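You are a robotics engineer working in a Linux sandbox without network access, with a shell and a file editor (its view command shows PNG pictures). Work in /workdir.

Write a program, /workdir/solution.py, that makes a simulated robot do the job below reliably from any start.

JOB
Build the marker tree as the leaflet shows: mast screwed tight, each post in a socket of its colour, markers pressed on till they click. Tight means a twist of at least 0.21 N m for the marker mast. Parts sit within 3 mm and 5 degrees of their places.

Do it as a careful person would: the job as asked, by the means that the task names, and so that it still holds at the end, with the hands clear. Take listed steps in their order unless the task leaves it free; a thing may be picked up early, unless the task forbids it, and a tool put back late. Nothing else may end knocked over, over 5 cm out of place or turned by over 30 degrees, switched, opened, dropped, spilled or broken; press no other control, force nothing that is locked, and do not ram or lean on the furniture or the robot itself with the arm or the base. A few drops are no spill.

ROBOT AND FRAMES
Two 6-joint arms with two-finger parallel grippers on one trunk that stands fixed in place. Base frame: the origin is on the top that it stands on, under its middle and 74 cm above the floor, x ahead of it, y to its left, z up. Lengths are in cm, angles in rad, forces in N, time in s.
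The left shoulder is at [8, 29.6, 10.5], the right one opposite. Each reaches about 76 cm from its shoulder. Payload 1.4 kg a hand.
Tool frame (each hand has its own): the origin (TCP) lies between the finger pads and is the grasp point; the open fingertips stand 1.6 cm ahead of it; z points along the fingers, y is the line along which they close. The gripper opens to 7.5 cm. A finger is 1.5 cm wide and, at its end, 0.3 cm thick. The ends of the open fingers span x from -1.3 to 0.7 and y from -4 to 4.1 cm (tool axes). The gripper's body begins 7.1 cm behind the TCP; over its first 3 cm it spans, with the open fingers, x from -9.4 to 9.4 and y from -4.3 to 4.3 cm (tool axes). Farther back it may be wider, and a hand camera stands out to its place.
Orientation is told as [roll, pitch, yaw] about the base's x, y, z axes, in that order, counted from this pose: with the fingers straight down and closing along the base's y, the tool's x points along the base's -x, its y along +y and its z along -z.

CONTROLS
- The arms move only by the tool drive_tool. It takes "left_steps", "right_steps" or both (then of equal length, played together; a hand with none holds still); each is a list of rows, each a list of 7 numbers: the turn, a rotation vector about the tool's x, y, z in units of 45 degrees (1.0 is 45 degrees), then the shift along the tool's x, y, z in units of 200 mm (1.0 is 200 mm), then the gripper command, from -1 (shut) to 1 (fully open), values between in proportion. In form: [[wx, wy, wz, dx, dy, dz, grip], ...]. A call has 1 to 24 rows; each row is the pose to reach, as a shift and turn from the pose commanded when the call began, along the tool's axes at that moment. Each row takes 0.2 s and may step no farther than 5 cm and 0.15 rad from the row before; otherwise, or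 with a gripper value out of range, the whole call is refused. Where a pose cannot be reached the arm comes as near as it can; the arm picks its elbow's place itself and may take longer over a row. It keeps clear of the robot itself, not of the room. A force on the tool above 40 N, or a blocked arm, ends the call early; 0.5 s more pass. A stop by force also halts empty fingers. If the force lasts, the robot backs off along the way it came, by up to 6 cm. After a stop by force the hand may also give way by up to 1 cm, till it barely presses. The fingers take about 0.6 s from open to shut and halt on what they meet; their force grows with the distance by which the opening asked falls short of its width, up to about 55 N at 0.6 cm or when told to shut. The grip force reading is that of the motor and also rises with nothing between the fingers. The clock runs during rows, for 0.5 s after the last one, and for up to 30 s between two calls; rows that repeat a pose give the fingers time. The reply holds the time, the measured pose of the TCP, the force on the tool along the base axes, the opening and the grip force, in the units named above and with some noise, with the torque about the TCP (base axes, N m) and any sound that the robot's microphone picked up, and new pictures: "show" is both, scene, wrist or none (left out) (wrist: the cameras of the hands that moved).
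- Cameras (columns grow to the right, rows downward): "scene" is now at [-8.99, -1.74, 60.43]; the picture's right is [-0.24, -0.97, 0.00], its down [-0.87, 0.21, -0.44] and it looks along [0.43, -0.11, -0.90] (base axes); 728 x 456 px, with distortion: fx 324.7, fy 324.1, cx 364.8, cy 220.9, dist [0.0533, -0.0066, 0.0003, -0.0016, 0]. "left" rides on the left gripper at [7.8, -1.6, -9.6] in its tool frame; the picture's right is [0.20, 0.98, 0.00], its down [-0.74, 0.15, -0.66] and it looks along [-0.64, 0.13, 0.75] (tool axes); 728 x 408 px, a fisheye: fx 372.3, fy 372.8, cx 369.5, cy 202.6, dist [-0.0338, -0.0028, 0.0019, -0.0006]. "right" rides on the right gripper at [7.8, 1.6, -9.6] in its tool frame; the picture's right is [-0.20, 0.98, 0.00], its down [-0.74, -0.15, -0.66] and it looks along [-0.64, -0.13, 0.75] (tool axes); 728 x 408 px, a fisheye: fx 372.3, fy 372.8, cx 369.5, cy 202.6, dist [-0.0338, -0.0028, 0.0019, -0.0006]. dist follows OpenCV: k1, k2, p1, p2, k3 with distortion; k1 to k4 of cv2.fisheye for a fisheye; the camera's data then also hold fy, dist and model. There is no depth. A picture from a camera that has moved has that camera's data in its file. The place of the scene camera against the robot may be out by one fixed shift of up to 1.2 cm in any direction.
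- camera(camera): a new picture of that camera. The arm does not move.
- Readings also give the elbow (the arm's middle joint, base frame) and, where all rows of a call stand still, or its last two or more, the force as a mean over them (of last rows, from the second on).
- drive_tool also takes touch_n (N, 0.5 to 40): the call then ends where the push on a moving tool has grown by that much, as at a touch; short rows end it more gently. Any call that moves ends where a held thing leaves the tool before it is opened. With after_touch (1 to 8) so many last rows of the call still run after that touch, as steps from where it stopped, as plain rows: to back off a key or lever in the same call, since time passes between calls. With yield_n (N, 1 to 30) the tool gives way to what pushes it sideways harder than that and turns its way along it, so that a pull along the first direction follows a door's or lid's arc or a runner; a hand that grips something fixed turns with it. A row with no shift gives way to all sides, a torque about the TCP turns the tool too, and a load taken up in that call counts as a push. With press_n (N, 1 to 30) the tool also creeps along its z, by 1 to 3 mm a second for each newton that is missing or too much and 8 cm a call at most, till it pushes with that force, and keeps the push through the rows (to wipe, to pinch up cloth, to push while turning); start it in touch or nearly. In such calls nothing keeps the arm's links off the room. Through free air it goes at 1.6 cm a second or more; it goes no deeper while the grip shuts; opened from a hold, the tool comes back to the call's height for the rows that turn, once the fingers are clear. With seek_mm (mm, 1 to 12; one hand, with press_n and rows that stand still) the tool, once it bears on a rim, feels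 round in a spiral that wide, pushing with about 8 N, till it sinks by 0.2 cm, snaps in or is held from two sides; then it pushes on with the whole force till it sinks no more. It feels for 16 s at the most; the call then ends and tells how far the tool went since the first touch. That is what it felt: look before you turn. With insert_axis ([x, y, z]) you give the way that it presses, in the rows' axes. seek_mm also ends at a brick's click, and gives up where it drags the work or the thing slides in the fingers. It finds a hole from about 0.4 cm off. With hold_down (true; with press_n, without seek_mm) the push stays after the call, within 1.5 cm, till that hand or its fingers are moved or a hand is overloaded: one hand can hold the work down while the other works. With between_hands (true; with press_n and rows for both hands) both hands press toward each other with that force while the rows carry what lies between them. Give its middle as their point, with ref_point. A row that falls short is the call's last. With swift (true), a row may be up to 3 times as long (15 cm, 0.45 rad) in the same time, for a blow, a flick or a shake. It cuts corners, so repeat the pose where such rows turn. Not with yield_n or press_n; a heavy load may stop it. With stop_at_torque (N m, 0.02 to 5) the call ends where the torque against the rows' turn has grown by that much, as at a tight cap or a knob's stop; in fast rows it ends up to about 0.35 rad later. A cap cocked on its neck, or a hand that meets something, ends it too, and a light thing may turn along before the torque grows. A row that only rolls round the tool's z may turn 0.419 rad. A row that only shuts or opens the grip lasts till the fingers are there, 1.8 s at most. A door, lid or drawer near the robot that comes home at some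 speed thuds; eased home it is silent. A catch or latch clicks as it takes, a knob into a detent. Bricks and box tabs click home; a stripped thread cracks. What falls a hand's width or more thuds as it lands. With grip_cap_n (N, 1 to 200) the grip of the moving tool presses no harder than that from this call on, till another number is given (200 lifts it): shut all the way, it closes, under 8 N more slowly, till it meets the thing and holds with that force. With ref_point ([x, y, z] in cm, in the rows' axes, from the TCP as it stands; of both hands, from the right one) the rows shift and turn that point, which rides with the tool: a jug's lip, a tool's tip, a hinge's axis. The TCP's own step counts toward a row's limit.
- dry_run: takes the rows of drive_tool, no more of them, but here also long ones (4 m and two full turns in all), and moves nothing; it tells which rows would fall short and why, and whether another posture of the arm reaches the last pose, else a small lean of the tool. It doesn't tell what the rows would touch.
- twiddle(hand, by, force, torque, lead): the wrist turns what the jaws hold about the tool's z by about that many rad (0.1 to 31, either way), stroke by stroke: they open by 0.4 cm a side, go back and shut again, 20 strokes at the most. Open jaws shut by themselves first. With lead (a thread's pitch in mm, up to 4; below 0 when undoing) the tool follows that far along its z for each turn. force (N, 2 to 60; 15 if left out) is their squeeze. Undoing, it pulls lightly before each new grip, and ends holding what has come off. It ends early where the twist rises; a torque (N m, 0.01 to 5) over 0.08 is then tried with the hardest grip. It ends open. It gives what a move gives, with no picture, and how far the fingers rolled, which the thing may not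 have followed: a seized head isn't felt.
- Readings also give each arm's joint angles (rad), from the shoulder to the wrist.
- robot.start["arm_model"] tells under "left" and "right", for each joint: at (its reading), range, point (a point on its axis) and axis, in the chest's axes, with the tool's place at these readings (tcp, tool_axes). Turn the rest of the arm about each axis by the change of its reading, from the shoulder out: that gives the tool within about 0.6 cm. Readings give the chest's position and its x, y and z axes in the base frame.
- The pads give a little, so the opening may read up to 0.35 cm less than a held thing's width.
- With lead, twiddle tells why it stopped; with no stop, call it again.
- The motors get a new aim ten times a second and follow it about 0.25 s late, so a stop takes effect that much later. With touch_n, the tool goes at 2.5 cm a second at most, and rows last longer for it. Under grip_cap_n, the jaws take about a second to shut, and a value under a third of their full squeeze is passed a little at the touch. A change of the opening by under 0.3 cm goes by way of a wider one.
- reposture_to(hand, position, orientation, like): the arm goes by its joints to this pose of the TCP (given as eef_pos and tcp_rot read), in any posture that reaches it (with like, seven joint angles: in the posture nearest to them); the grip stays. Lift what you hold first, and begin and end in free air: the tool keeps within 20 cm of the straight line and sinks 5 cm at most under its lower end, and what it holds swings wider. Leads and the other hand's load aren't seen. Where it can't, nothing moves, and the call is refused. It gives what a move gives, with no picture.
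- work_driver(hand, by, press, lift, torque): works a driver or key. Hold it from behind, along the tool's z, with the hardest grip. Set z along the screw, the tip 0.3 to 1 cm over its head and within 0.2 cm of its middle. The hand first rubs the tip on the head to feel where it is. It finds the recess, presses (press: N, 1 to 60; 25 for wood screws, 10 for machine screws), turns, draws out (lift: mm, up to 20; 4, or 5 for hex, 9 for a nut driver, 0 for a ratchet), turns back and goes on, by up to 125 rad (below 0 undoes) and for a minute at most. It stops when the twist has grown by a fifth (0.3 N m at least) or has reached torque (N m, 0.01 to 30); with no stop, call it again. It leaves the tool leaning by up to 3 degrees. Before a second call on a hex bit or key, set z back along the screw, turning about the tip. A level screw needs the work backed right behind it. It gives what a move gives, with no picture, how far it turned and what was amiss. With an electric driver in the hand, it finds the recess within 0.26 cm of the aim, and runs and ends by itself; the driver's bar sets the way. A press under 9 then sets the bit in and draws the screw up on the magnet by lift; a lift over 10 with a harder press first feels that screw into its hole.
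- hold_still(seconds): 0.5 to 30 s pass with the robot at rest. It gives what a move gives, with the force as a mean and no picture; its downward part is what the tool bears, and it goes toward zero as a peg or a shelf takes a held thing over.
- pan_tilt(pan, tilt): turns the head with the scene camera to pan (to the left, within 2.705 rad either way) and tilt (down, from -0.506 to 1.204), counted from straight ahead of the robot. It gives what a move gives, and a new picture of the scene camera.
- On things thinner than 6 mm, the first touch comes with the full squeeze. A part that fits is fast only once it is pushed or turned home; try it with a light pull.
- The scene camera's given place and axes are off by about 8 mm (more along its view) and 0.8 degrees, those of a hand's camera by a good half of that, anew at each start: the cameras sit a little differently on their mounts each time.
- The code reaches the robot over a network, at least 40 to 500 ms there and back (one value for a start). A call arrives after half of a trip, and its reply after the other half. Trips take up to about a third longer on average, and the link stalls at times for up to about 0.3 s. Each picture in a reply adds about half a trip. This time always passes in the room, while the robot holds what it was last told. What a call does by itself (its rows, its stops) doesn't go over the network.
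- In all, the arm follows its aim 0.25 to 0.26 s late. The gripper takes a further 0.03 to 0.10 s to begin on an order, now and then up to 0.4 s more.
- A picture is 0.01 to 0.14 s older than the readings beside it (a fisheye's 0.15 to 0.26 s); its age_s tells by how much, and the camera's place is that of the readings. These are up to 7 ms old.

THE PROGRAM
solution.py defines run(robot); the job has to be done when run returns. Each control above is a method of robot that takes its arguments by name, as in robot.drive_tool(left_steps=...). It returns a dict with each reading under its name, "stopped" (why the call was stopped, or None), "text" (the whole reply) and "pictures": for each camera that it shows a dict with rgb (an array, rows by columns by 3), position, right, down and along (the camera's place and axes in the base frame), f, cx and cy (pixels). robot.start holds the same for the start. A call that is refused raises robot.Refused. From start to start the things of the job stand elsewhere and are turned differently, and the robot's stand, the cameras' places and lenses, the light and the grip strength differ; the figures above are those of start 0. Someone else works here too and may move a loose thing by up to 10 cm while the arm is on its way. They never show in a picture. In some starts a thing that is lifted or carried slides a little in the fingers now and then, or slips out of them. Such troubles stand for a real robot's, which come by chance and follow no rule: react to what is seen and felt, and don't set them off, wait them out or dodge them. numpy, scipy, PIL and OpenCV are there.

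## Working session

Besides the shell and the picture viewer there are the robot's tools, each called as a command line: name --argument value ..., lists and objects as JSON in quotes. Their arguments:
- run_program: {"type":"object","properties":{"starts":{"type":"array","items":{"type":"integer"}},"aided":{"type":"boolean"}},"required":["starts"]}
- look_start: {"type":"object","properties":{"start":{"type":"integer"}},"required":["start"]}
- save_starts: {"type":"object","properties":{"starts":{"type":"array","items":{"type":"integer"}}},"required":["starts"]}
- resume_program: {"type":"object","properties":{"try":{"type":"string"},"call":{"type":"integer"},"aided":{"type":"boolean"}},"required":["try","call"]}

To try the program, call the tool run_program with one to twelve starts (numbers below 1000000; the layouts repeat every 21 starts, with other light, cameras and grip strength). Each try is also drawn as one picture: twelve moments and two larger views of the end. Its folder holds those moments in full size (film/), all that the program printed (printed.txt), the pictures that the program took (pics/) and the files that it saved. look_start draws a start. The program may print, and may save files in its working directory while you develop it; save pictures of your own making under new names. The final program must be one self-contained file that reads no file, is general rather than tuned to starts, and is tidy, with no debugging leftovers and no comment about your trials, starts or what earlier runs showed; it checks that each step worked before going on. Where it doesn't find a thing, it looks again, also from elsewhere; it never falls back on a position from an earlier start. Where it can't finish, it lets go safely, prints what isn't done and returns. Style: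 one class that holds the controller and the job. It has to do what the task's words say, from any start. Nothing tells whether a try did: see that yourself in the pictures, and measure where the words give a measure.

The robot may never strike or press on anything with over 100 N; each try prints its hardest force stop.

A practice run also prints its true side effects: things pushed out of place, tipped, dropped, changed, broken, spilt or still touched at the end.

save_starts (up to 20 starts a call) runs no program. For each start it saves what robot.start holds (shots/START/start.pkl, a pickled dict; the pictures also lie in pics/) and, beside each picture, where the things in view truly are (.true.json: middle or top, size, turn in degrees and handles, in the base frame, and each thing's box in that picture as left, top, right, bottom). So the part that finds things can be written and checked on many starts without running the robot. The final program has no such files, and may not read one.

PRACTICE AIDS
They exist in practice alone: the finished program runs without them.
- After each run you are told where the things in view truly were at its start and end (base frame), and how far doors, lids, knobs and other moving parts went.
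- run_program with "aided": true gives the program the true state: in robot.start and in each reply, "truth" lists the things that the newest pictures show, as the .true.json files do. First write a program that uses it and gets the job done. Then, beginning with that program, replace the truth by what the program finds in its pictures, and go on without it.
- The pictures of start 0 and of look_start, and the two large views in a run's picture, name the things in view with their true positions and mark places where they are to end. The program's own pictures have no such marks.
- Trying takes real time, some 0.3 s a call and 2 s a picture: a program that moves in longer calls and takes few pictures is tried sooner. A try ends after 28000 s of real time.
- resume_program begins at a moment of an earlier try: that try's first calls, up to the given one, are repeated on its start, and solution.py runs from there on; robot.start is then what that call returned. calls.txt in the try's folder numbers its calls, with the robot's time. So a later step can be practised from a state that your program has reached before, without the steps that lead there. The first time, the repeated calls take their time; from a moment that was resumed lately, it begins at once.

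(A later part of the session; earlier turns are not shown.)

```bash
cd /workdir/dev; cat src/30_core.py
```

```text
class TreeBuilder:
    """The controller and the job."""

    def __init__(self, robot):
        self.robot = robot
        self.random = np.random.default_rng(0)
        self.cov = np.zeros((0, 0))
        self.bodies = []
        self.sounds = ""
        self.floor = 0.0
        self.wall = None
        self.cells = grid(np.arange(-40, 100, 2), np.arange(-90, 91, 2), 0)
        self.on_table = np.zeros(len(self.cells), bool)
        self.unseen = np.ones(len(self.cells))
        self.stand = self.add_body("column", COLUMN, spread=[0.6, 0.6, 0.6, 0, 0, 0])
        self.head = self.add_body("head", parent=self.stand)
        self.cameras = {"scene": self.add_body("scene", parent=self.head, spread=[0.6, 0.6, 1.0] + [0.015] * 3)}
        self.hands = [self.add_hand("left", -1), self.add_hand("right", 1)]
        self.base, self.rack, self.leaflet, self.block, self.spider, self.collar, self.mast, self.large = (
            self.add_part(kind) for kind in
            ("base", "rack", "leaflet", "block", "spider", "collar", "mast", "large marker"))
        self.posts = [self.add_part(colour + " post") for colour in COLOURS]
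        self.markers = [self.add_part("small marker") for _ in COLOURS]
        self.parts = [self.spider, self.collar, self.mast, *self.posts, *self.markers, self.large]
        self.read(robot.start)

    # ------------------------------------------------------------ the estimate

    def add_body(self, name, form=None, parent=None, pose=np.eye(4), spread=np.zeros(6)):
        """A frame in the filter, with a pose in its parent and an error in its own axes."""
        first = len(self.cov)
        self.cov = block_diag(self.cov, np.diag(np.square(spread)))
        body = Record(number=len(self.bodies), name=name, shape=form, parent=parent, pose=pose, errors=None,
                      slot=slice(first, len(self.cov)), known=True)
        self.bodies.append(body)
        return body

    def add_part(self, kind):
        part = self.add_body(kind, SHAPES[kind])
        part.known = part.done = False
        return part

    def add_hand(self, name, side):
        start, home = self.robot.start, frame((6, -30 * side, 0))
        foot = self.add_body("foot", FOOT, pose=home, spread=[1, 1, 0.4, 0.015, 0.015, 0])
        spread = np.r_[0.02, 0.015, 0.015, 0.045, 0.04, 0.04, [0.005] * 4, self.passing_error()]
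        hand = self.add_body(name, parent=foot, spread=spread)
        hand.side, hand.home, hand.held, hand.opening = side, home, None, 7.5
        hand.trim, hand.synced = np.zeros(6), False
        hand.errors, hand.slack = np.r_[np.zeros(6), SAG, np.zeros(6)], np.zeros(6)
        hand.q = hand.command = solve_arm(side, self.read_tool(start, name))
        hand.fingers = self.add_body("fingers", parent=hand)
        mount = inverse(self.read_tool(start, name)) @ self.given_pose(start["pictures"][name])
        hand.camera = self.cameras[name] = self.add_body(name, None, hand, mount, [0.45] * 3 + [0.008] * 3)
        return hand

    @staticmethod
    def passing_error():
        """Joint errors that change from one posture to the next."""
        return np.array([0.0012, 0.0007, 0.0007, 0.0012, 0.0012, 0.0012])

    @staticmethod
    def read_tool(reply, name):
        turn = Rotation.from_euler("xyz", reply[name + "_tcp_rot"]).as_rotvec()
        return frame(reply[name + "_eef_pos"], turn) @ DOWN

    @staticmethod
    def given_pose(picture):
        axes = np.array([picture["right"], picture["down"], picture["along"]]).T
        return frame(picture["position"], Rotation.from_matrix(axes).as_rotvec())

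    def true_joints(self, hand, q):
        return q + error_terms(q) @ hand.errors + hand.slack

    def foot_shift(self, hand):
        return hand.parent.pose @ inverse(hand.home)

    def tool_at(self, hand, q):
        """Where the tool truly is at these joint readings."""
        return self.foot_shift(hand) @ links(hand.side, self.true_joints(hand, q))[-1]

    def joints_for(self, hand, tool):
        """The joint readings at which the tool truly has this pose."""
        q = solve_arm(hand.side, inverse(self.foot_shift(hand)) @ tool)
        return 2 * q - self.true_joints(hand, q - hand.errors[:6]) - hand.errors[:6]

    def world(self, body):
        return np.eye(4) if body is None else self.world(body.parent) @ body.pose

    def motion(self, body):
        """How the body moves, as a twist about the origin, with each number in the filter."""
        if body is None:
            return np.zeros((6, len(self.cov)))
        motion = self.motion(body.parent)
        if body.errors is None:
            motion[:, body.slot] = adjoint(self.world(body))
        else:
            twists = joint_twists(body.side, self.true_joints(body, body.q))
            motion[:, body.slot] = adjoint(self.foot_shift(body)) @ twists @ error_terms(body.q)
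        return motion

    def relative(self, reference, body):
        """The body's pose in the reference, and how it moves in its own axes with the filter's numbers."""
        pose = self.world(body)
        motion = adjoint(inverse(pose)) @ (self.motion(body) - self.motion(reference))
        return inverse(self.world(reference)) @ pose, motion

    def update_hand(self, hand):
        hand.pose = inverse(hand.home) @ links(hand.side, self.true_joints(hand, hand.q))[-1]

    def nudge(self, step):
        """Moves the whole estimate by a step in the filter's numbers."""
        rigid = [body for body in self.bodies if body.errors is None]
        steps = np.array([step[body.slot] for body in rigid])
        for body, change in zip(rigid, frame(steps[:, :3], steps[:, 3:])):
            body.pose = body.pose @ change
        for hand in self.hands:
            hand.errors = hand.errors + step[hand.slot]
            self.update_hand(hand)

    def snapshot(self):
        return self.cov.copy(), [(b.parent, b.pose, b.errors, b.known) for b in self.bodies]

    def restore(self, snapshot):
        self.cov = snapshot[0].copy()
        for body, state in zip(self.bodies, snapshot[1]):
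            body.parent, body.pose, body.errors, body.known = state

    def loosen(self, body, spread, axes=None):
        """Adds doubt to a body's pose, given in the axes of a world pose or else in its own."""
        carry = np.eye(6) if axes is None else adjoint(inverse(self.world(body)) @ axes)
        self.cov[body.slot, body.slot] += carry @ np.diag(np.square(spread)) @ carry.T

    def put(self, body, parent, pose, spread, axes=None):
        """Replaces all that was known of a body's pose."""
        body.parent, body.pose, body.known = parent, pose, True
        self.cov[body.slot] = self.cov[:, body.slot] = 0
        self.loosen(body, spread, axes)

    def attach(self, body, parent):
        """Lets a body ride on another parent from now on."""
        body.pose, motion = self.relative(parent, body)
        body.parent = parent
        self.cov[body.slot] = motion @ self.cov
        self.cov[:, body.slot] = self.cov @ motion.T

    def impose(self, body, reference, spread, pose=None, axes=None):
        """Tells the filter that a body has this pose in a reference, or else the one it seems to have.
        The spread is in the axes of a world pose or else in its own; an infinite one leaves that axis open."""
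        now, motion = self.relative(reference, body)
        told = np.isfinite(spread)
        carry = (np.eye(6) if axes is None else adjoint(inverse(axes) @ self.world(body)))[told]
        motion, miss = carry @ motion, carry @ twist(inverse(now) @ (now if pose is None else pose))
        gain = self.cov @ motion.T @ inverse(motion @ self.cov @ motion.T + np.diag(np.square(spread)[told]))
        self.nudge(gain @ miss)
        self.cov -= gain @ motion @ self.cov
        self.cov = (self.cov + self.cov.T) / 2

    # ------------------------------------------------------------ talking to the robot

    def call(self, control, **arguments):
        reply = getattr(self.robot, control)(**arguments)
        if "left_eef_pos" in reply:
            self.read(reply)
        return reply

    def read(self, reply):
        self.sounds += reply.get("text", "").lower()
        for hand in self.hands:
            q = solve_arm(hand.side, self.read_tool(reply, hand.name))
            hand.slack = np.clip(hand.slack - (q - hand.q), -BACKLASH, BACKLASH)
            travel = abs(q - hand.q).max()
            kept = np.exp(-travel / 0.5) * (0.85 if travel > 0.002 else 1)
            passing = slice(hand.slot.stop - 6, hand.slot.stop)
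            self.cov[passing] *= kept
            self.cov[:, passing] *= kept
            self.cov[passing, passing] += (1 - kept ** 2) * np.diag(self.passing_error() ** 2)
            hand.errors = hand.errors * np.r_[np.ones(10), np.full(6, kept)]
            hand.q, hand.width = q, reply[hand.name + "_gripper_width"]
            hand.force = np.array(reply[hand.name + "_force"])
            hand.torque = np.array(reply[hand.name + "_torque"])
            hand.fingers.shape = finger_shape(max(hand.width, 0))
            self.update_hand(hand)

    def view_of(self, name, picture):
        if name == "scene":
            self.head.pose = self.given_pose(picture)
        image = balanced(picture["rgb"])
        even = image * np.clip(110 / cv2.GaussianBlur(image.mean(2) + 1, (0, 0), 10), 0.8, 2.5)[..., None]
        smooth = cv2.GaussianBlur(even, (0, 0), 1.5)
        slopes = np.dstack([cv2.Sobel(smooth, cv2.CV_32F, 1, 0), cv2.Sobel(smooth, cv2.CV_32F, 0, 1)]) / 8
        camera = self.cameras[name]
        camera.lens = Record(focal=np.array([picture["f"], picture["fy"]]), size=np.array(image.shape[1::-1]),
                             centre=np.array([picture["cx"], picture["cy"]]), dist=np.array(picture["dist"], float),
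                             fisheye=picture["model"] == "fisheye")
        return Record(camera=camera, lens=camera.lens, image=image, even=even, slopes=slopes, hues=hues(image), scores={})

    def picture(self, name):
        return self.view_of(name, self.call("camera", camera=name)["pictures"][name])

    # ------------------------------------------------------------ fitting outlines

    def arm_beads(self, hand, q, width, true=True):
        """World beads (x, y, z, radius) of the links, the hand and the fingers at joint readings:
        where they truly are, or else where the robot's controller takes them to be."""
        poses = self.foot_shift(hand) @ links(hand.side, self.true_joints(hand, q)) if true else links(hand.side, q)
        groups = [(poses[link], beads) for link, beads in LINK_BEADS.items()]
        groups += [(poses[-1], hand_beads(hand.side, width)), (poses[-1], finger_beads(width))]
        return [self.moved_beads(pose, beads) for pose, beads in groups]

    @staticmethod
    def moved_beads(pose, beads):
        centres = apply(pose, beads[:, :3])
        return np.concatenate([centres, np.broadcast_to(beads[:, 3:], centres.shape[:-1] + (1,))], -1)

    def cast(self, camera, rays):
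        """Depth, material and body number of what rays in the camera's axes should meet; else the table."""
        pose = self.world(camera)
        eye, rays = pose[:3, 3], rays @ pose[:3, :3].T
        depth, material, owner = np.full(len(rays), np.inf), np.zeros(len(rays), int), np.full(len(rays), -1)
        for hand in self.hands:
            groups = self.arm_beads(hand, hand.q, hand.width)[:3 if hand.camera is camera else 5]
            beads = np.vstack(groups)
            along = rays @ (beads[:, :3] - eye).T
            hit = (along > 0) & (norm(beads[:, :3] - eye) ** 2 - along ** 2 < beads[:, 3] ** 2)
            depth = np.minimum(depth, np.where(hit, along - beads[:, 3], np.inf).min(1))
        material[np.isfinite(depth)] = MATERIAL_INDEX["robot"]
        for body in self.bodies:
            if body.shape is None or not body.known:
                continue
            back = inverse(self.world(body))
            start = apply(back, eye)[0]
            sight, turned = body.shape.centre - start, rays @ back[:3, :3].T
            near = np.flatnonzero(sight @ sight - (turned @ sight) ** 2 < body.shape.radius ** 2)
            for solid in body.shape.solids if len(near) else ():
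                reach = first_hit(solid, start, turned[near])
                closer = reach < depth[near]
                hit = near[closer]
                depth[hit], material[hit], owner[hit] = reach[closer], MATERIAL_INDEX[solid.material], body.number
        return depth, material, owner

    def edges(self, view, body):
        """The pieces of a body's outline that the picture should show clearly, or None if too few."""
        pose, motion = self.relative(view.camera, body)
        lens, centre = view.lens, apply(pose, body.shape.centre)[0]
        if centre[2] < -body.shape.radius:
            return None
        eye, step = inverse(pose)[:3, 3], 4 * norm(centre) / lens.focal[0]
        local, pieces = np.hstack([outline(solid, eye, step) for solid in body.shape.solids])
        points, pieces = apply(pose, local), pieces @ pose[:3, :3].T
        across = np.cross(unit(points), unit(pieces))
        keep = in_picture(lens, points) & (norm(across) > 0.2)
        if keep.sum() < 10:
            return None
        local, points, pieces, across = local[keep], points[keep], pieces[keep], unit(across[keep])
        aside = np.array([-1.5, -0.15, 0.15, 1.5])[:, None, None] * across / lens.focal[0]
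        depth, material, owner = (a.reshape(4, -1) for a in self.cast(view.camera, unit(unit(points) + aside).reshape(-1, 3)))
        contrasts = CONTRAST[material[0], material[3]]
        keep = ((material[0] == material[1]) & (material[2] == material[3]) & contrasts.any(1)
                & (depth[1:3].min(0) > norm(points) - 0.4) & (owner[1:3] == body.number).any(0))
        if keep.sum() < 10:
            return None
        local, points, pieces, across = local[keep], points[keep], pieces[keep], across[keep]
        pixels = project(lens, points)
        flow = np.stack([project(lens, points + 1e-3 * axis) - pixels for axis in pose[:3, :3].T], -1) / 1e-3
        along = project(lens, points + pieces) - pixels
        normals = unit(along[:, ::-1] * [-1, 1])
        normals *= np.sign(np.sum((project(lens, points + 0.01 * across) - pixels) * normals, 1))[:, None]
        mine = owner[:, keep] == body.number
        return Record(pixels=pixels, normals=normals, contrasts=contrasts[keep], motion=motion, range=norm(centre),
                      share=np.minimum(norm(along) / 4, 1), outward=mine[1].astype(float) - mine[2],
                      flow=np.concatenate([flow, np.cross(local[:, None], flow)], -1))

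    def rough_fit(self, view, edges, modes):
        """Tries many poses within the doubt; gives the best one as weights of the modes."""
        some = self.random.permutation(len(edges.pixels))[:100]
        flow = edges.flow[some] @ edges.motion @ modes
        across = np.einsum("na,nak->nk", edges.normals[some], flow)
        variances, axes = np.linalg.eigh(across.T @ across / len(some))
        wide = variances > 0.6 ** 2
        if not wide.any():
            return np.zeros(modes.shape[1])
        count = int(min(3 * np.prod(1 + 1.5 * np.sqrt(variances[wide])), 40000))
        trials = unit(self.random.normal(size=(count, wide.sum())))
        trials = 3.5 * trials * self.random.random((count, 1)) ** (1 / wide.sum()) @ axes[:, wide].T
        expected = (edges.normals[some, :, None] * edges.contrasts[some, None]).reshape(-1, 6).astype(np.float32)

        def merit(weights):
            pixels = edges.pixels[some] + (weights @ flow.reshape(-1, flow.shape[-1]).T).reshape(len(weights), -1, 2)
            rise = np.einsum("tnc,nc->tn", pixel_values(view.slopes, pixels), expected)
            return np.clip(rise, -4, 8).mean(1) - 0.04 * norm(weights) ** 2

        for jitter in (2.0, 1.0, 0.0):
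            merits = np.concatenate([merit(part) for part in np.array_split(trials, 1 + len(trials) // 3000)])
            best = trials[np.argsort(-merits)[:10]]
            noise = self.random.normal(size=(20, *best.shape[:1], wide.sum())) * np.minimum(jitter / np.sqrt(variances[wide]), 0.5)
            trials = np.vstack([best, *(best + noise @ axes[:, wide].T)])
        return best[0]

    def fit(self, view, body, least=0.55):
        """Fits a body to the picture. Gives the share of its outline that was found, or None if it is
        out of view. The estimate changes only if that share is high enough."""
        edges = self.edges(view, body)
        if edges is None:
            return None
        before = self.snapshot()
        variances, axes = np.linalg.eigh(edges.motion @ self.cov @ edges.motion.T)
        real = variances > 1e-10
        modes = self.cov @ edges.motion.T @ axes[:, real] / np.sqrt(variances[real])
        count = modes.shape[1]
        weights = np.r_[self.rough_fit(view, edges, modes), np.zeros(7)]
        self.nudge(modes @ weights[:count])
        for reach in (4, 2):
            edges = self.edges(view, body)
            if edges is None:
                self.restore(before)
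                return None
            offsets, strength = nearest_edges(view.even, edges.pixels, edges.normals, edges.contrasts, reach)
            slope = np.einsum("na,nak->nk", edges.normals, edges.flow)
            model_error = np.r_[np.full(3, 0.01 + 0.0005 * edges.range), np.full(3, 0.002)]
            rows = np.c_[slope @ edges.motion @ modes, slope * model_error, 0.3 * edges.outward]
            start = weights[:count].copy()
            target = offsets + rows[:, :count] @ start
            for scale in reach * np.array([0.8, 0.5, 0.35, 0.3, 0.3]):
                trust = edges.share * strength / (1 + ((target - rows @ weights) / scale) ** 2) ** 2 / 0.8 ** 2
                information = rows.T @ (rows * trust[:, None]) + np.eye(count + 7)
                weights = np.linalg.solve(information, rows.T @ (trust * target))
            self.nudge(modes @ (weights[:count] - start))
        score = np.average((abs(target - rows @ weights) < 1) & (strength > 0), weights=edges.share)
        view.scores[body.number] = score
        if score < least or norm(weights[:count]) > 5.5:
            self.restore(before)
            return min(score, least - 0.01)
        self.cov -= modes @ (np.eye(count) - inverse(information)[:count, :count]) @ modes.T
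        self.cov = (self.cov + self.cov.T) / 2
        return score
```

```bash
cd /workdir/dev; cat src/40_find.py src/60_survey.py
```

```text
    # ------------------------------------------------------------ finding things

    def see(self, view, wanted=()):
        """Fits all known things to a picture and looks in it for those of the wanted that aren't known."""
        if view.camera.parent in self.hands:
            self.fit(view, view.camera.parent.fingers, 0.7)
        for body in (self.base, self.rack, self.spider, self.mast, self.collar, *self.posts, self.large, *self.markers):
            if body.known:
                near = norm(self.relative(view.camera, body)[0][:3, 3]) < 16
                self.fit(view, body, 0.45 if near else 0.6)
        for body in wanted:
            if not body.known and (self.rack.known or body not in self.posts):
                self.find(view, body)
        return view

    def shown(self, view, body, least=0.6):
        return view.scores.get(body.number, 0) >= least

    def table_outline(self):
        return cv2.convexHull(self.cells[self.on_table, :2].astype(np.float32))[:, 0]

    def inside_table(self, points):
        """How far points lie inside the part of the table that has been seen."""
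        corners = self.table_outline()
        inward = unit(np.roll(corners, -1, 0) - corners)[:, ::-1] * [-1, 1]
        return np.min(points[..., :2] @ inward.T - np.sum(corners * inward, 1), -1)

    def note_table(self, view):
        """Notes which cells show table and which have now been looked at."""
        points = apply(inverse(self.world(view.camera)), self.cells)
        chosen = np.flatnonzero(in_picture(view.lens, points) & (norm(points) < 3 * self.world(view.camera)[2, 3]))
        points = points[chosen]
        clear = self.cast(view.camera, unit(points))[0] > norm(points) - 3
        plain = cv2.erode(view.hues["table"].astype(np.uint8), np.ones((5, 5)))
        _, labels, stats, _ = cv2.connectedComponentsWithStats(plain)
        wide = (stats[:, cv2.CC_STAT_AREA] > 3000)[labels] & (plain > 0)
        self.on_table[chosen[clear & pixel_values(wide, project(view.lens, points))]] = True
        self.unseen[chosen[clear]] *= 1 - self.chance(norm(points[clear]))

    @staticmethod
    def chance(distances):
        """How likely a small thing is to be noticed from so far."""
        return np.clip(1.05 - distances / 200, 0, 0.9)

    def ground(self, points):
        """Height of what a thing at these places stands on."""
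        height = np.zeros(points.shape[:-1])
        for board in (self.rack, self.block):
            if board.known:
                local = apply(inverse(self.world(board)), points * [1, 1, 0] + 0.3 * UP)
                height[distance(board.shape.solids[0], local).reshape(height.shape) < 0] = 0.585
        return height

    def taken_pixels(self, view):
        """Where the picture shows the robot or a thing that is accounted for."""
        width, height = view.lens.size
        pixels = grid(np.arange(1, height, 3), np.arange(1, width, 3), 0)[:, 1::-1]
        _, material, owner = self.cast(view.camera, unproject(view.lens, pixels))
        doubtful = [part.number for part in self.parts if part.known and view.scores.get(part.number, 1) < 0.4]
        taken = (material > 0) & ~np.isin(owner, [self.rack.number, self.block.number, *doubtful])
        taken = taken.reshape(len(range(1, height, 3)), -1).astype(np.uint8)
        return cv2.resize(taken, (width, height), interpolation=cv2.INTER_NEAREST) > 0

    def likeness(self, view, taken, name, poses):
        """How well the hues of the picture agree with a thing at each pose."""
        seen, shares = inverse(self.world(view.camera)) @ poses, []
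        for hue, points in PROBES[name].items():
            points = apply(seen, points)
            pixels = project(view.lens, points)
            hidden = pixel_values(taken, pixels) | ~in_picture(view.lens, points, 1)
            shares.append(np.where(hidden, 0.5, pixel_values(view.hues[hue], pixels)).mean(1))
        return np.prod(np.array(shares) + 0.02, 0) ** (1 / len(shares))

    def guesses(self, view, body):
        """Poses at which the hues suggest a thing, best first."""
        taken, camera = self.taken_pixels(view), self.world(view.camera)
        hue, anchors = next(iter(PROBES[body.name].items()))
        pixels = np.argwhere(view.hues[hue] & ~taken)[:, ::-1]
        if len(pixels) < 3:
            return []
        rays = unproject(view.lens, pixels) @ camera[:3, :3].T
        rays = rays[rays[:, 2] < -0.3]
        rays = rays[self.inside_table(camera[:3, 3] - rays * camera[2, 3] / rays[:, 2:]) > -15]
        if len(rays) < 3:
            return []
        count = min(150 * len(rays), 15000)
        rests = [LYING[body.name]] if body in self.posts else [np.eye(4), LYING.get(body.name, np.eye(4))]
        poses = spin(self.random.uniform(-np.pi, np.pi, count)) @ self.random.choice(rests, count)
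        rays, anchors = self.random.choice(rays, count), apply(poses, self.random.choice(anchors, count)[:, None])[:, 0]
        places = camera[:3, 3] - anchors + rays * (anchors[:, 2:] - camera[2, 3]) / rays[:, 2:]
        if body in self.parts:
            places += rays * self.ground(places + anchors)[:, None] / rays[:, 2:]
        poses = frame(places) @ poses
        scores = self.likeness(view, taken, body.name, poses) * (self.inside_table(places) > -3)
        found, size = [], body.shape.radius
        while len(found) < 8 and scores.max() > 0.5:
            best = poses[scores.argmax()]
            scores[norm(poses[:, :2, 3] - best[:2, 3]) < min(1.3 * size, 4)] = 0
            for step in (0.2, 0.1, 0.05, 0.03):
                jitter = self.random.normal(size=(200, 3)) * step * [size / 2, size / 2, 1]
                jitter[0] = 0
                trials = frame(best[:3, 3] + jitter * [1, 1, 0], jitter * UP) @ frame(-best[:3, 3]) @ best
                merits = self.likeness(view, taken, body.name, trials)
                good = trials[merits > merits.max() - 0.02]
                best = good[norm(good[:, :3] - good[:, :3].mean(0)).sum(1).argmin()]
            found.append((merits.max(), best))
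        return [pose for merit, pose in sorted(found, key=lambda pair: -pair[0]) if merit > 0.68]

    def lay(self, body, pose, doubt, turn_doubt):
        """Assumes that a thing rests at about this pose."""
        lying = tilt(pose) > 0.5
        turning = lying or body not in self.parts or body is self.spider
        slant = 0.04 if lying else 0.003 if body in self.parts else 0
        spread = [doubt, doubt, 0.1 if lying else 0.015, slant, slant, turn_doubt * turning]
        self.put(body, None, pose, spread, frame(pose[:3, 3]))

    def try_pose(self, view, body, pose):
        """Fits a thing from a guess that was made in this picture."""
        self.lay(body, pose, 6, 0.5)
        sight = pose[:3, 3] - self.world(view.camera)[:3, 3]
        doubt = 0.003 * norm(sight) + 0.04 * body.shape.radius
        self.impose(body, view.camera, [doubt, doubt] + [np.inf] * 4, axes=frame(pose[:3, 3]) @ swing(UP, unit(sight)))
        self.impose(body, view.camera, [np.inf] * 5 + [0.06], axes=frame(pose[:3, 3]))
        return self.fit(view, body, 0.4 if body is self.leaflet else 0.6) or 0

    def find(self, view, body):
        """Looks for a thing anywhere in a picture."""
        before, best = self.snapshot(), (0, None)
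        for pose in self.guesses(view, body):
            score = self.try_pose(view, body, pose)
            if score >= (0.4 if body is self.leaflet else 0.6) and score > best[0] + 0.05 and self.plausible(view, body):
                best = score, self.snapshot()
            self.restore(before)
        view.scores[body.number] = best[0]
        if best[1] is None:
            return False
        self.restore(best[1])
        if body is self.rack:
            for post, cup in zip(self.posts, CUPS):
                self.put(post, self.rack, frame((*cup, 0.7)), [0.03, 0.03, 0.02, 0.015, 0.015, 0])
        return True

    def plausible(self, view, body):
        """Tells apart the pale round things, whose outlines are much alike from afar."""
        centre = apply(self.world(body), body.shape.centre)[0]
        for other in self.parts:
            if other.known and other is not body and other.name == body.name and self.shown(view, other):
                if norm(apply(self.world(other), other.shape.centre)[0] - centre) < 1.2:
                    return False
        if body not in (self.collar, self.large, *self.markers):
            return True
        seen = self.relative(view.camera, body)[0]
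        inner, outer = (pixel_values(view.image, project(view.lens, apply(seen, points))).sum(1)
                        for points in PROBES[body.name].values())
        if body is self.collar:
            return np.median(inner) > 1.3 * np.median(outer)
        return np.median(inner) > np.median(outer) * 0.95 and self.shown(view, body, 0.7)

    # ------------------------------------------------------------ looking around

    def look(self, hand, wanted=()):
        return self.see(self.picture(hand.name), wanted)

    def missing(self):
        order = [self.rack, self.base, self.spider, self.leaflet, self.block, self.mast, self.collar, self.large]
        return [body for body in order + self.markers if not body.known]

    def look_over(self, view):
        """Takes in a picture of the table at large."""
        self.see(view)
        self.note_table(view)
        for body in self.missing():
            if not any(other.name == body.name and not other.known for other in self.bodies[:body.number]):
                self.find(view, body)
        if self.rack.known:
            normal = self.world(self.rack)[:3, 1]
            self.wall = Record(normal=normal, offset=np.max(self.cells[self.on_table] @ normal) - 1)
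        return view

    def pan(self, pan, tilt_down):
        return self.view_of("scene", self.call("pan_tilt", pan=pan, tilt=tilt_down)["pictures"]["scene"])

    def folded(self, hand, heading):
        """A posture with the hand drawn in, above all that stands on the table."""
        tool = frame((6, -30 * hand.side, 0), (0, 0, heading)) @ frame((24, 0, 20), (0, -0.25, 0)) @ DOWN
        return solve_arm(hand.side, tool)

    def park(self, hand, shunned=None):
        """Folds the arm and turns it away from the middle and from some beads, as far as there is room."""
        postures = np.array([self.folded(hand, -hand.side * heading) for heading in np.arange(1.2, -1.5, -0.2)])
        merit = np.minimum(self.gaps(hand, postures, 7.5, load=hand.held, alone=True).min(1), 2.5) * 10
        if shunned is not None:
            beads = np.concatenate(self.arm_beads(hand, postures, 7.5)[2:5], 1)
            apart = norm(beads[:, :, None, :3] - shunned[:, :3]) - beads[..., 3:] - shunned[:, 3]
            merit += np.minimum(apart.min((1, 2)), 6)
        goal = postures[np.argmax(merit)]
        if self.span(hand.q, goal) > 3:
            self.travel(hand, goal)

    def go(self, hand, goal):
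        """Takes one arm to a posture, with the other one out of its way."""
        self.park(self.other(hand), np.vstack(self.arm_beads(hand, goal, hand.width)))
        self.travel(hand, goal)

    def viewpoints(self, hand, count=500):
        """Random postures that are well clear of everything, and the camera's pose at each."""
        draw = self.random.uniform
        heading, reach = draw(-2.2, 2.6, count) * hand.side, draw(16, 52, count)
        places = np.c_[6 + reach * np.cos(heading), reach * np.sin(heading) - 30 * hand.side, draw(14, 24, count)]
        tools = frame(places) @ spin(heading) @ frame(turn=draw([-0.5, -0.7, 0], [0.5, 0.2, 0], (count, 3)))
        q = self.joints_for(hand, tools @ spin(draw(-1.9, 1.9, count)) @ DOWN)
        q = q[joint_room(q) > 0.06]
        beads = np.concatenate(self.arm_beads(hand, q, 7.5)[3:5], 1)
        home = norm(beads[..., :2] - hand.home[:2, 3]) < 32
        q = q[((self.inside_table(beads) > 2) | home).all(1) & (self.gaps(hand, q, 7.5).min(1) > 2.5)]
        return q, self.tool_at(hand, q) @ hand.camera.pose

    def best_view(self, hands, points, weights, tried):
        """The hand and posture from which the most weight of points should be seen."""
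        best = 0, None, None
        for hand in hands:
            q, cameras = self.viewpoints(hand)
            if len(q) == 0:
                continue
            seen = apply(inverse(cameras), points)
            pixels = project(hand.camera.lens, seen)
            visible = in_picture(hand.camera.lens, seen, 25) & (pixels[..., 1] < 160 + 0.5 * abs(pixels[..., 0] - 365))
            visible &= norm(seen) < 2.5 * cameras[:, None, 2, 3]
            for index, eye in enumerate(cameras[:, :3, 3]):
                for body in (self.stand, *(h.parent for h in self.hands)):
                    back = inverse(self.world(body))
                    start, ends = apply(back, eye)[0], apply(back, points)
                    for solid in body.shape.solids:
                        visible[index] &= first_hit(solid, start, unit(ends - start)) > norm(ends - start) - 1
            merits = (visible * self.chance(norm(seen))) @ weights
            for other, posture in tried:
                if other is hand:
                    merits *= 1 - 0.9 * np.exp(-norm((q - posture) * [0.7, 1, 1, 1.5, 1.5, 0.7]) ** 2)
            if merits.max() > best[0]:
                best = merits.max(), hand, q[merits.argmax()]
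        return best[1:]

    def take_best_view(self, hands, points, weights, tried):
        hand, posture = self.best_view(hands, points, weights, tried)
        if hand is None:
            return None
        tried.append((hand, posture))
        try:
            self.travel(hand, posture)
        except RuntimeError:
            return None
        return self.picture(hand.name)

    def survey(self):
        """Finds everything on the table, and learns the errors of both arms from what their cameras see."""
        for name, picture in self.robot.start["pictures"].items():
            view = self.view_of(name, picture)
            if name != "scene":
                self.see(view)
        for hand in self.hands:
            self.sync(hand)
            self.play(hand, self.paced(hand, hand.command, self.folded(hand, hand.side * hand.q[0]), 3.5))
        for pan in (0.0, 0.6, -0.6):
            self.look_over(self.pan(pan, 1.1))
        self.floor, tried = 11, []
        for hand in self.hands:
            self.park(self.other(hand))
            marks = np.vstack([apply(self.world(body), body.shape.beads[::3, :3])
                               for body in (self.base, self.rack, self.spider) if body.known] or [self.cells[::20]])
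            for _ in range(4):
                view = self.take_best_view([hand], marks, np.ones(len(marks)), tried)
                if view is not None:
                    self.look_over(view)
        self.search([body for body in self.missing() if body is not self.block])

    def search(self, wanted):
        """Looks till the wanted things are known: with the scene camera, and from wherever most is yet to be seen."""
        tried = []
        for attempt in range(25):
            self.floor = 0 if self.mast.known and self.rack.known else 11
            if all(body.known for body in wanted):
                return
            near = cdist(self.cells, [hand.home[:3, 3] for hand in self.hands]).min(1)
            chosen = np.flatnonzero((self.inside_table(self.cells) > -4) & (near < 70))
            places = self.cells[self.random.choice(chosen, 600, p=self.unseen[chosen] / self.unseen[chosen].sum())]
            if attempt % 4 == 0:
                for hand in self.hands:
                    self.park(hand)
                bearing = np.median(np.arctan2(places[:, 1], places[:, 0] + 25))
                self.look_over(self.pan(bearing + self.random.uniform(-0.3, 0.3), 1.1))
                continue
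            view = self.take_best_view(self.hands, places, np.ones(len(places)), tried)
            if view is not None:
                self.look_over(view)
        raise RuntimeError("not found: " + ", ".join(body.name for body in wanted if not body.known))

    def lose(self, part):
        """Gives up a part's place; it is then looked for near that place first."""
        place = self.world(part)[:3, 3]
        self.unseen = 0.003 + np.exp(-(norm((self.cells - place)[:, :2]) / 14) ** 2)
        self.put(part, None, frame(place), np.zeros(6))
        part.known = False
```

```bash
cd /workdir/dev; cat src/50_move.py
```

```text
    # ------------------------------------------------------------ keeping clear

    def own_gaps(self, hand, q, width):
        """How far the beads from the forearm out are from where the controller refuses to go."""
        shoulder, upper, *outer = self.arm_beads(hand, q, width, true=False)
        group = np.repeat(np.arange(len(outer)), [beads.shape[1] for beads in outer])
        beads, inner = np.concatenate(outer, 1), np.concatenate([shoulder, upper], 1)
        points, radii = beads[..., :3], beads[..., 3] + np.array([-0.8, 0, 0.4, 0.5])[group]
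        gaps = np.min([distance(solid, points) for solid in SHUNNED], 0)
        between = norm(points[:, group > 1, None] - inner[:, None, :, :3]) - inner[:, None, :, 3]
        gaps[:, group > 1] = np.minimum(gaps[:, group > 1], between.min(2) + 0.3)
        return gaps - radii

    def other(self, hand):
        return self.hands[hand is self.hands[0]]

    def gaps(self, hand, q, width, touch=(), load=None, alone=False):
        """Free distance of each bead of the arm and of its load, at each posture. The fingers may touch
        some things. An arm that is alone counts on the other one being folded away."""
        groups = self.arm_beads(hand, q, width)[1:]
        if load is not None:
            groups.append(self.moved_beads(self.tool_at(hand, q) @ load.pose, load.shape.beads))
        group = np.repeat(np.arange(len(groups)), [g.shape[1] for g in groups])
        beads = np.concatenate(groups, 1)
        points, radii = beads[..., :3], beads[..., 3] + np.array([0.5, 0.5, 0.4, 0.2, 0, 0])[group]
        gaps = points[..., 2] - radii - np.where(group > 0, self.floor, 0) + 0.3 * (group == 4)
        if self.wall is not None:
            gaps = np.minimum(gaps, self.wall.offset - points @ self.wall.normal - radii)
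        other, outer = self.other(hand), (group > 0) & (group < 5)
        gaps[:, outer] = np.minimum(gaps[:, outer], self.own_gaps(hand, q, width))
        gaps, points, radii = gaps.ravel(), points.reshape(-1, 3), radii.ravel()
        group = np.tile(group, len(q))
        theirs = self.arm_beads(other, self.folded(other, 0) if alone else other.q, other.width)
        theirs = np.vstack(theirs[:2] if alone else theirs[:5])
        gaps = np.minimum(gaps, (cdist(points, theirs[:, :3]) - theirs[:, 3]).min(1) - radii - 1)
        things = [b for b in self.bodies if b.shape is not None and b.known and b.parent not in self.hands]
        poses = [self.world(body) for body in things]
        ranges = cdist([apply(pose, body.shape.centre)[0] for body, pose in zip(things, poses)], points) - radii
        for body, pose, away in zip(things, poses, ranges):
            near = away < body.shape.radius + 4
            if body in touch:
                near &= group != 4
            elif body is hand.parent:
                near &= group > 1
            near = np.flatnonzero(near)
            if len(near):
                local = apply(inverse(pose), points[near])
                nearest = np.min([distance(solid, local) for solid in body.shape.solids], 0)
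                gaps[near] = np.minimum(gaps[near], nearest - radii[near] - 1.5 * (body is self.leaflet))
        return gaps.reshape(len(q), -1)

    def rate(self, hand, tools, width, touch=()):
        """Cost of having the tool pass through each row of poses; infinite where it can't."""
        q = self.joints_for(hand, tools)
        room = joint_room(q).min(1)
        cost = np.full(len(q), np.inf)
        good = np.flatnonzero(room > 0.03)
        if len(good):
            gaps = self.gaps(hand, q[good].reshape(-1, 6), width, touch, alone=True).reshape(len(good), -1)
            crowding = np.sort(np.exp(-np.maximum(gaps, 0) / 0.5), 1)[:, -20:].sum(1) / 5
            twisting = 0.15 * (q[good, 0, 5] ** 2 + 3 * (q[good, 0, 4] - np.pi / 2) ** 2)
            cost[good] = np.where(gaps.min(1) > 0.15, crowding + twisting + 3 * np.exp(-room[good] / 0.08), np.inf)
        return cost

    def route(self, hand, goal):
        """Postures through which straight joint moves lead freely to a goal, or None. The way has to
        get clearer as it leaves its ends."""
        ends = np.array([hand.q, goal])
        tools = self.tool_at(hand, ends)
        tight = self.gaps(hand, ends, hand.width, load=hand.held).min(1)
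        exits = [tools @ lift(-away) for away in (3, 6, 10)] + [lift(away) @ tools for away in (3, 6, 10)]
        exits = self.joints_for(hand, np.vstack(exits + [tools @ frame((away, 0, -2)) for away in (-6, 6)]))

        def free(first, last, steps):
            q = np.linspace(first, last, steps, axis=1).reshape(-1, 6)
            away = cdist(self.tool_at(hand, q)[:, :3, 3], tools[:, :3, 3])
            margin = np.minimum((tight - 0.1 + widening * away).min(1), 2.0)
            good = self.gaps(hand, q, hand.width, load=hand.held).min(1) > margin
            return (good & (joint_room(q) > min(0, joint_room(ends).min()))).reshape(-1, steps).all(1)

        def passable(postures):
            return all(free(a[None], b[None], 3 + int(self.span(a, b))).all() for a, b in zip(postures, postures[1:]))

        for scatter, widening in ((0.15, 0.2), (0.3, 0.2), (0.5, 0.15), (0.2, 0.08), (0.7, 0.08), (0.4, 0.04), (0.9, 0.04)):
            if passable(ends):
                return [goal]
            shares = self.random.choice([0, 0, 0.25, 0.5, 0.75, 1, 1], (400, 1))
            vias = hand.q + shares * (goal - hand.q) + self.random.normal(size=(400, 6)) * scatter * [0.5, 1, 1, 1, 0.5, 1]
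            vias = np.vstack([exits, vias])
            vias = vias[joint_room(vias) > 0.03]
            vias = vias[free(vias, vias, 1)][:120]
            if len(vias) == 0:
                continue
            firsts, lasts = (vias[free(np.broadcast_to(end, vias.shape), vias, 10)] for end in ends)
            lengths = self.span(hand.q, firsts)[:, None] + self.span(firsts[:, None], lasts) + self.span(lasts, goal)
            order = np.argsort(lengths, axis=None)[:240]
            firsts, lasts = firsts[order // max(len(lasts), 1)], lasts[order % max(len(lasts), 1)]
            between = free(firsts, lasts, 6) if len(order) else []
            for first, last in list(zip(firsts[between], lasts[between]))[:25]:
                postures = [first, goal] if (first == last).all() else [first, last, goal]
                if passable([hand.q] + postures):
                    return postures
        return None

    @staticmethod
    def span(first, last):
        """Roughly how far the hand's parts move between two postures."""
        return norm((last - first) * [45, 45, 35, 24, 17, 12])

    # ------------------------------------------------------------ moving

    def play(self, hand, postures, **options):
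        """Commands a posture for each row. Raises RuntimeError if the arm is stopped."""
        for first in range(0, len(postures), 24):
            rows = np.asarray(postures[first:first + 24])
            steps = twist(inverse(links(hand.side, hand.command)[-1]) @ links(hand.side, rows)[-1])
            grip = np.full((len(rows), 1), np.clip(hand.opening / 3.75 - 1, -1, 1))
            steps = np.hstack([steps[:, 3:] / (np.pi / 4), steps[:, :3] / 20, grip])
            try:
                reply = self.call("drive_tool", **{hand.name + "_steps": steps.tolist()}, **options)
            except self.robot.Refused as refusal:
                raise RuntimeError(f"a move was refused: {refusal}") from refusal
            hand.command = rows[-1]
            if reply["stopped"] or "out of reach" in reply["text"]:
                hand.command, hand.synced = hand.q, False
                raise RuntimeError(f"the {hand.name} arm stopped short: {reply['stopped'] or 'out of reach'}")

    def sync(self, hand):
        """Makes the commanded pose known again if it isn't, by commanding the pose that the arm has."""
        if hand.synced:
            return
        tool = links(hand.side, hand.q)[-1]
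        orientation = Rotation.from_matrix((tool @ DOWN)[:3, :3]).as_euler("xyz")
        hand.command, hand.trim = hand.q, np.zeros(6)
        try:
            self.call("reposture_to", hand=hand.name, position=tool[:3, 3].tolist(), orientation=orientation.tolist())
            hand.synced = True
        except self.robot.Refused:
            hand.synced = False

    def paced(self, hand, first, last, speed):
        """Rows for a straight joint move that starts and ends gently."""
        tools = links(hand.side, np.linspace(first, last, 21))[-1]
        steps = twist(inverse(tools[:-1]) @ tools[1:])
        rows = 20 * np.pi / 2 * max(norm(steps[:, :3]).max() / speed, norm(steps[:, 3:]).max() / 0.135)
        return first + ease(int(rows) + 2)[:, None] * (last - first)

    def travel(self, hand, goal):
        """Takes the arm to a posture by a free way."""
        self.sync(hand)
        postures = self.route(hand, goal)
        if postures is None:
            raise RuntimeError(f"no free way for the {hand.name} arm")
        stops = [hand.command] + postures
        hand.trim = np.zeros(6)
        self.play(hand, np.vstack([self.paced(hand, a, b, 4.2) for a, b in zip(stops, stops[1:])] + [goal]))

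    def pushing(self, hand, q, force):
        """What to add to a posture's command so that the soft joints push the tool with a force."""
        point = links(hand.side, q)[-1][:3, 3]
        return joint_twists(hand.side, q).T @ np.r_[force, np.cross(point, force)] / STIFFNESS

    def slide(self, hand, tool, speed=0.8, push=0.0, shake=0.0):
        """Moves the tool on a straight line, ending with a push downward or with a fading shake
        that frees the joints from their friction."""
        self.sync(hand)
        start = self.world(hand)
        way = twist(inverse(start) @ tool)
        shares = ease(int(max(norm(way[:3]) / speed, norm(way[3:]) / 0.08, abs(push) / 3)) + 2)[:, None]
        q = self.joints_for(hand, start @ frame(shares * way[:3], shares * way[3:]))
        if joint_room(q).min() < -0.03:
            raise RuntimeError(f"the {hand.name} arm can't reach there")
        extra = hand.trim + self.pushing(hand, q[-1], -push * UP)
        rows = q + (1 - shares) * (hand.command - hand.q) + shares * extra
        waves = np.array([1, 1, -1, -1] * 3) * np.linspace(1, 0, 12) if shake else np.zeros(1)
        rows = np.vstack([rows, rows[-1] + shake * np.outer(waves, [0.7, 1, -1, 1, 1, 1])])
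        self.play(hand, np.clip(rows, JOINT_LOW + 0.005, JOINT_HIGH - 0.005))

    def settle(self, hand, tool, within=0.04, point=np.zeros(3)):
        """Brings the tool to a pose in free air until a point that rides with it is within some distance."""
        for attempt in range(5):
            self.slide(hand, tool, shake=0.008)
            miss = apply(self.world(hand), point)[0] - apply(tool, point)[0]
            if norm(miss * [1, 1, 0.4]) < within:
                break
            hand.trim = hand.trim + 0.6 * np.clip(self.joints_for(hand, tool) - hand.q, -0.02, 0.02)
        return miss

    def set_opening(self, hand, opening):
        if opening != hand.opening:
            self.sync(hand)
            hand.opening = opening
            self.play(hand, [hand.command] * 2)
```

```bash
cd /workdir/dev; cat src/70_job.py; cat harness.py; cat mk.sh
```

```text
    # ------------------------------------------------------------ grasping

    def grips(self, part, how, leans=LEANS):
        """Tool poses in the part's axes, by way of holding and by turn about its axis, and the lean of each way."""
        ways = []
        for lean in leans:
            aside = np.clip(-0.2 + 0.8 * lean, -0.3, 0.25) if how.height - how.lowest < 0.6 else -0.2
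            corner = max((0.64 - aside) * np.sin(lean), (-0.53 - aside) * np.sin(lean))
            depth = max(FINGER_TIP - (how.height - how.lowest - corner) / np.cos(lean), 0.2)
            ways.append(frame((0, 0, how.height), (0, -lean, 0)) @ DOWN @ frame((-aside, 0, -min(depth, 1.3))))
        ways = np.array(ways)
        if part is self.spider:
            holds = [spin(angle) @ frame((3.5, 0, 0), (0, 0, flip)) for angle in ARM_ANGLES for flip in (0, np.pi)]
            return (np.array(holds)[:, None] @ ways).reshape(-1, 1, 4, 4), np.tile(leans, len(holds))
        return spin(YAWS) @ ways[:, None], leans

    def opening_for(self, part):
        return HANDLING[part.name].opening

    def rise_of(self, part):
        """How far a part is lifted straight up when it is picked."""
        return 3.0

    def rate_picks(self, hand, part, tools):
        steps = [tools, tools @ lift(-2.2), tools @ lift(-4.5), lift(self.rise_of(part)) @ tools]
        return self.rate(hand, np.stack(steps, -3).reshape(-1, 4, 4, 4), self.opening_for(part), [part]).reshape(tools.shape[:-2])

    def rate_places(self, hand, part, tools):
        rise = HANDLING[part.name].travel + 1.8
        steps = [tools, lift(rise / 2) @ tools, lift(rise) @ tools, tools @ lift(-3)]
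        known, part.known = part.known, False
        cost = self.rate(hand, np.stack(steps, -3).reshape(-1, 4, 4, 4), self.opening_for(part))
        part.known = known
        return cost.reshape(tools.shape[:-2])

    def plan(self, part, seat, leans=LEANS):
        """The cheapest hand and grip that take a part from where it is to a seat: cost, hand, grip."""
        grips, leans = self.grips(part, HANDLING[part.name], leans)
        best = np.inf, None, None
        for hand in self.hands:
            picks = self.rate_picks(hand, part, self.world(part) @ grips)
            cost = picks.min(1) + ((leans - 0.2) / 0.45) ** 2
            usable = np.isfinite(cost)
            if usable.any():
                cost[usable] += self.rate_places(hand, part, seat @ grips[usable]).min(1)
            if cost.min() < best[0]:
                best = cost.min(), hand, grips[cost.argmin(), picks[cost.argmin()].argmin()]
        return best

    def grasp(self, hand, part, how, grip):
        """Closes the fingers on a part with a grip given in its own axes."""
        self.set_opening(hand, how.opening)
        self.go(hand, self.joints_for(hand, self.world(part) @ grip @ lift(-4.5)))
        self.loosen(part, [0.1, 0.1, 0, 0, 0, 0] if part.parent is None else np.zeros(6), frame(self.world(part)[:3, 3]))
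        view = self.look(hand)
        if not self.shown(view, part):
            self.lose(part)
            self.find(view, part)
            raise RuntimeError(f"the {part.name} isn't where it was")
        self.slide(hand, self.world(part) @ grip @ lift(-1.0))
        self.settle(hand, self.world(part) @ grip @ lift(-0.4), 0.1)
        if not self.shown(self.look(hand), part, 0.4):
            raise RuntimeError(f"the {part.name} isn't between the fingers")
        self.settle(hand, self.world(part) @ grip, 0.08)
        self.set_opening(hand, 0)
        if abs(hand.width - how.width + 0.1) > 0.35:
            raise RuntimeError(f"the fingers closed to {hand.width} cm on the {part.name}")

    def pick(self, hand, part, grip):
        self.grasp(hand, part, HANDLING[part.name], grip)
        self.attach(part, hand)
        hand.held = part
        self.loosen(part, [0.04, 0.15, 0.02, 0.01, 0.01, 0.03 * (part is self.spider)], self.world(hand))
        self.slide(hand, lift(self.rise_of(part)) @ self.world(hand), 0.5)

    def release(self, hand, parent, pose, spread):
        part, hand.held = hand.held, None
        self.put(part, parent, pose, spread)
        self.set_opening(hand, self.opening_for(part))
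        self.slide(hand, self.world(hand) @ lift(-3))

    # ------------------------------------------------------------ mounting

    def tool_over(self, hand, parent, pose, gap):
        """The tool pose that holds the hand's part straight over its seat."""
        part, seat = hand.held, self.world(parent) @ pose @ lift(gap)
        if part is not self.spider:
            now = self.world(part)
            seat[:3, :3] = (swing(now[:3, 2], seat[:3, 2]) @ now)[:3, :3]
        return seat @ inverse(part.pose)

    def offset(self, part, parent, pose):
        """Where a part is in the axes of its seat."""
        return inverse(self.world(parent) @ pose) @ self.world(part)

    def carry(self, hand, parent, pose):
        part = hand.held
        turns = spin(np.zeros(1) if part is self.spider else YAWS)
        tools = self.world(parent) @ pose @ turns @ inverse(part.pose)
        cost = self.rate_places(hand, part, tools)
        if not np.isfinite(cost.min()):
            raise RuntimeError(f"no room to mount the {part.name}")
        self.go(hand, self.joints_for(hand, lift(HANDLING[part.name].travel + 1.8) @ tools[cost.argmin()]))

    def check_load(self, hand):
        part = hand.held
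        self.loosen(part, [0.03, 0.01, 0.03, 0.003, 0.01, 0.003], self.world(hand))
        view = self.look(hand)
        if not self.shown(view, part, 0.5):
            raise RuntimeError(f"the {part.name} isn't in the fingers as it was")

    def line_up(self, hand, parent, pose, gap):
        part = hand.held
        for attempt in range(4):
            self.settle(hand, self.tool_over(hand, parent, pose, gap), 0.03, part.pose[:3, 3])
            self.look(hand)
            if norm(self.offset(part, parent, pose)[:2, 3]) < 0.05:
                break

    def insert(self, hand, parent, pose):
        part, how = hand.held, HANDLING[hand.held.name]
        self.check_load(hand)
        self.line_up(hand, parent, pose, how.travel + 0.3)
        self.slide(hand, self.tool_over(hand, parent, pose, how.travel - 0.4), 0.1)
        self.slide(hand, self.tool_over(hand, parent, pose, 0), 0.2)
        for share in (0.33, 0.66, 1):
            self.slide(hand, self.tool_over(hand, parent, pose, 0), 0.2, push=how.push * share)
        self.slide(hand, self.world(hand), 0.2)

    def mount(self, part, parent, pose):
        cost, hand, grip = self.plan(part, self.world(parent) @ pose, np.zeros(1) if part is self.mast else LEANS)
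        if hand is None:
            raise RuntimeError(f"no way to take the {part.name} to its seat")
        self.pick(hand, part, grip)
        self.carry(hand, parent, pose)
        self.insert(hand, parent, pose)
        return hand

    def turn(self, hand, grip, first, last, push=0.0, step=0.14, **options):
        """Turns the tool about the mast, from one yaw of a grip to another."""
        self.sync(hand)
        yaws = np.linspace(first, last, int(abs(last - first) / step) + 2)[1:]
        q = self.joints_for(hand, self.world(self.base) @ lift(self.mast.pose[2, 3]) @ spin(yaws) @ grip)
        self.play(hand, [row + self.pushing(hand, row, -push * UP) for row in q], **options)

    def tighten(self):
        how = HANDLING["hub"]
        grips = self.grips(self.mast, how, np.radians([-18, -24, -30]))[0]
        tools = self.world(self.mast) @ grips
        steps = np.stack([tools @ lift(-4.5), tools @ lift(-2.2), *(np.roll(tools, n, 1) for n in range(4))], 2)
        costs = np.array([self.rate(hand, steps.reshape(-1, 6, 4, 4), how.opening, [self.mast]) for hand in self.hands])
        hand, way = np.unravel_index(costs.argmin(), costs.shape)
        hand, grip = self.hands[hand], grips.reshape(-1, 4, 4)[way]
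        self.grasp(hand, self.mast, how, grip)
        return hand, inverse(lift(self.mast.pose[2, 3])) @ self.mast.pose @ grip

    def spider_seat(self):
        along = (inverse(self.world(self.base)) @ self.world(self.rack))[:2, 0]
        return frame((0, 0, SPIDER_LEVEL), (0, 0, np.round(np.arctan2(along[1], along[0]) / (np.pi / 2)) * np.pi / 2))


def run(robot):
    TreeBuilder(robot).build()


# ======================= dev harness =======================
import pickle as _pk, os as _os, time as _tm, traceback as _tb, functools as _ft
np.set_printoptions(precision=2, suppress=True, linewidth=200)
def _extra(o):
    return [l for l in o.get('text','').split('\n') if l and not l.startswith(('left_','right_','chest','head pan','time_s')) and 'joints allow' not in l]
class Dev(TreeBuilder):
    ncalls=0; now=0.; npic=0; depth=0; verbose=True
    def __getstate__(s):
        d=dict(s.__dict__); d.pop('robot',None); d['sounds']=''; return d
    def say(s,*a):
        open('trace.txt','a').write(f'[{s.ncalls} {s.now:.0f}s] '+'  '*s.depth+' '.join(str(x) for x in a)+'\n')
    def call(s,control,**k):
        o=super().call(control,**k); s.ncalls+=1; s.now=o.get('time_s',s.now); s.last=o.get('truth')
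        x=_extra(o)
        if (x and control not in('camera','pan_tilt')) or o.get('stopped'): s.say('TEXT',control,o.get('stopped'),x)
        return o
    def view_of(s,name,picture):
        v=super().view_of(name,picture); s.npic+=1; v.n=s.npic
        _os.makedirs('v',exist_ok=True); p=dict(picture); p['rgb']=cv2.imencode('.jpg',picture['rgb'],[cv2.IMWRITE_JPEG_QUALITY,97,cv2.IMWRITE_JPEG_SAMPLING_FACTOR,cv2.IMWRITE_JPEG_SAMPLING_FACTOR_444])[1]
        d=s.__getstate__(); d['cov']=s.cov
        _pk.dump((d,name,p),open(f'v/{s.npic}.pkl','wb')); return v
    def see(s,view,*a):
        v=super().see(view,*a)
        s.say(f'pic {view.n} {view.camera.name}',' '.join(f"{s.tag(s.bodies[i])}:{int(x*99)}" for i,x in view.scores.items())); return v
    def find(s,view,body):
        r=super().find(view,body)
        if r: s.say('found',s.tag(body),s.world(body)[:3,3],f'{view.scores[body.number]:.2f} tilt {np.degrees(tilt(s.world(body))):.0f}')
        return r
    def tag(s,b): return ''.join(w[0] for w in b.name.split())+str(b.number) if ' ' in b.name else b.name[:4]
    def fmt(s,x):
        if isinstance(x,Record): return s.tag(x) if hasattr(x,'number') else '.'
        if isinstance(x,np.ndarray) and x.shape==(4,4): return str(x[:3,3])
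        if isinstance(x,np.ndarray) and x.size>6: return '..'
        if isinstance(x,(tuple,list)): return '('+','.join(s.fmt(y) for y in x[:4])+')'
        return f'{x:.2f}' if isinstance(x,float) else str(x)
    def checkpoint(s,name):
        _pk.dump(s.__getstate__(),open(f'ck_{name}.pkl','wb')); s.say('CHECKPOINT',name,'call',s.ncalls); print('checkpoint',name,'call',s.ncalls)
    def slide(s,hand,tool,*a,**k):
        super().slide(hand,tool,*a,**k); T=s.world(hand); x=''
        if hand.held is not None and getattr(s,'seat',None): o=s.offset(hand.held,*s.seat); x=f'off {o[:3,3]} tilt {np.degrees(tilt(o)):.1f}'
        s.say('slide',k or '','miss',T[:3,3]-tool[:3,3],'F',hand.force,'w',hand.width,x,'lag',np.round((hand.q-hand.command)*1000,1))
    def carry(s,hand,parent,pose):
        s.seat=(parent,pose); return super().carry(hand,parent,pose)
    def release(s,*a,**k):
        s.seat=None; return super().release(*a,**k)
    def look(s,hand,*a):
        v=super().look(hand,*a)
        if hand.held is not None:
            x=''
            if getattr(s,'seat',None):
                o=s.offset(hand.held,*s.seat); J=s.relative(s.seat[0],hand.held)[1]; x=f'off {o[:3,3]} tilt {np.degrees(tilt(o)):.1f} sd {np.sqrt(np.diag(J@s.cov@J.T))[:3]}'
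            s.say('  held',hand.held.pose[:3,3],hand.held.pose[:3,2],x)
        return v
def _traced(name):
    f=getattr(Dev,name)
    def g(s,*a,**k):
        s.say(name,*[s.fmt(x) for x in a]); s.depth+=1; t=_tm.process_time()
        try:
            r=f(s,*a,**k)
            if r is not None: s.say('->',s.fmt(r),f'cpu {_tm.process_time()-t:.1f}')
            return r
        except RuntimeError as e:
            if not hasattr(e,'said'): s.say('RAISE',e); e.said=1
            raise
        finally: s.depth-=1
    setattr(Dev,name,g)
for _n in 'survey travel plan pick carry insert line_up release mount search relay screw verify recover seat_check put_down'.split():
    if hasattr(Dev,_n): _traced(_n)
def restore(robot,path):
    d=Dev.__new__(Dev); d.__dict__.update(_pk.load(open(path,'rb'))); d.robot=robot; d.depth=0; d.read(robot.start); return d
#!/bin/bash
cd /workdir/dev; cat src/*.py > tree.py
if [ -n "$1" ]; then cat tree.py harness.py $1 > ../solution.py; fi
```

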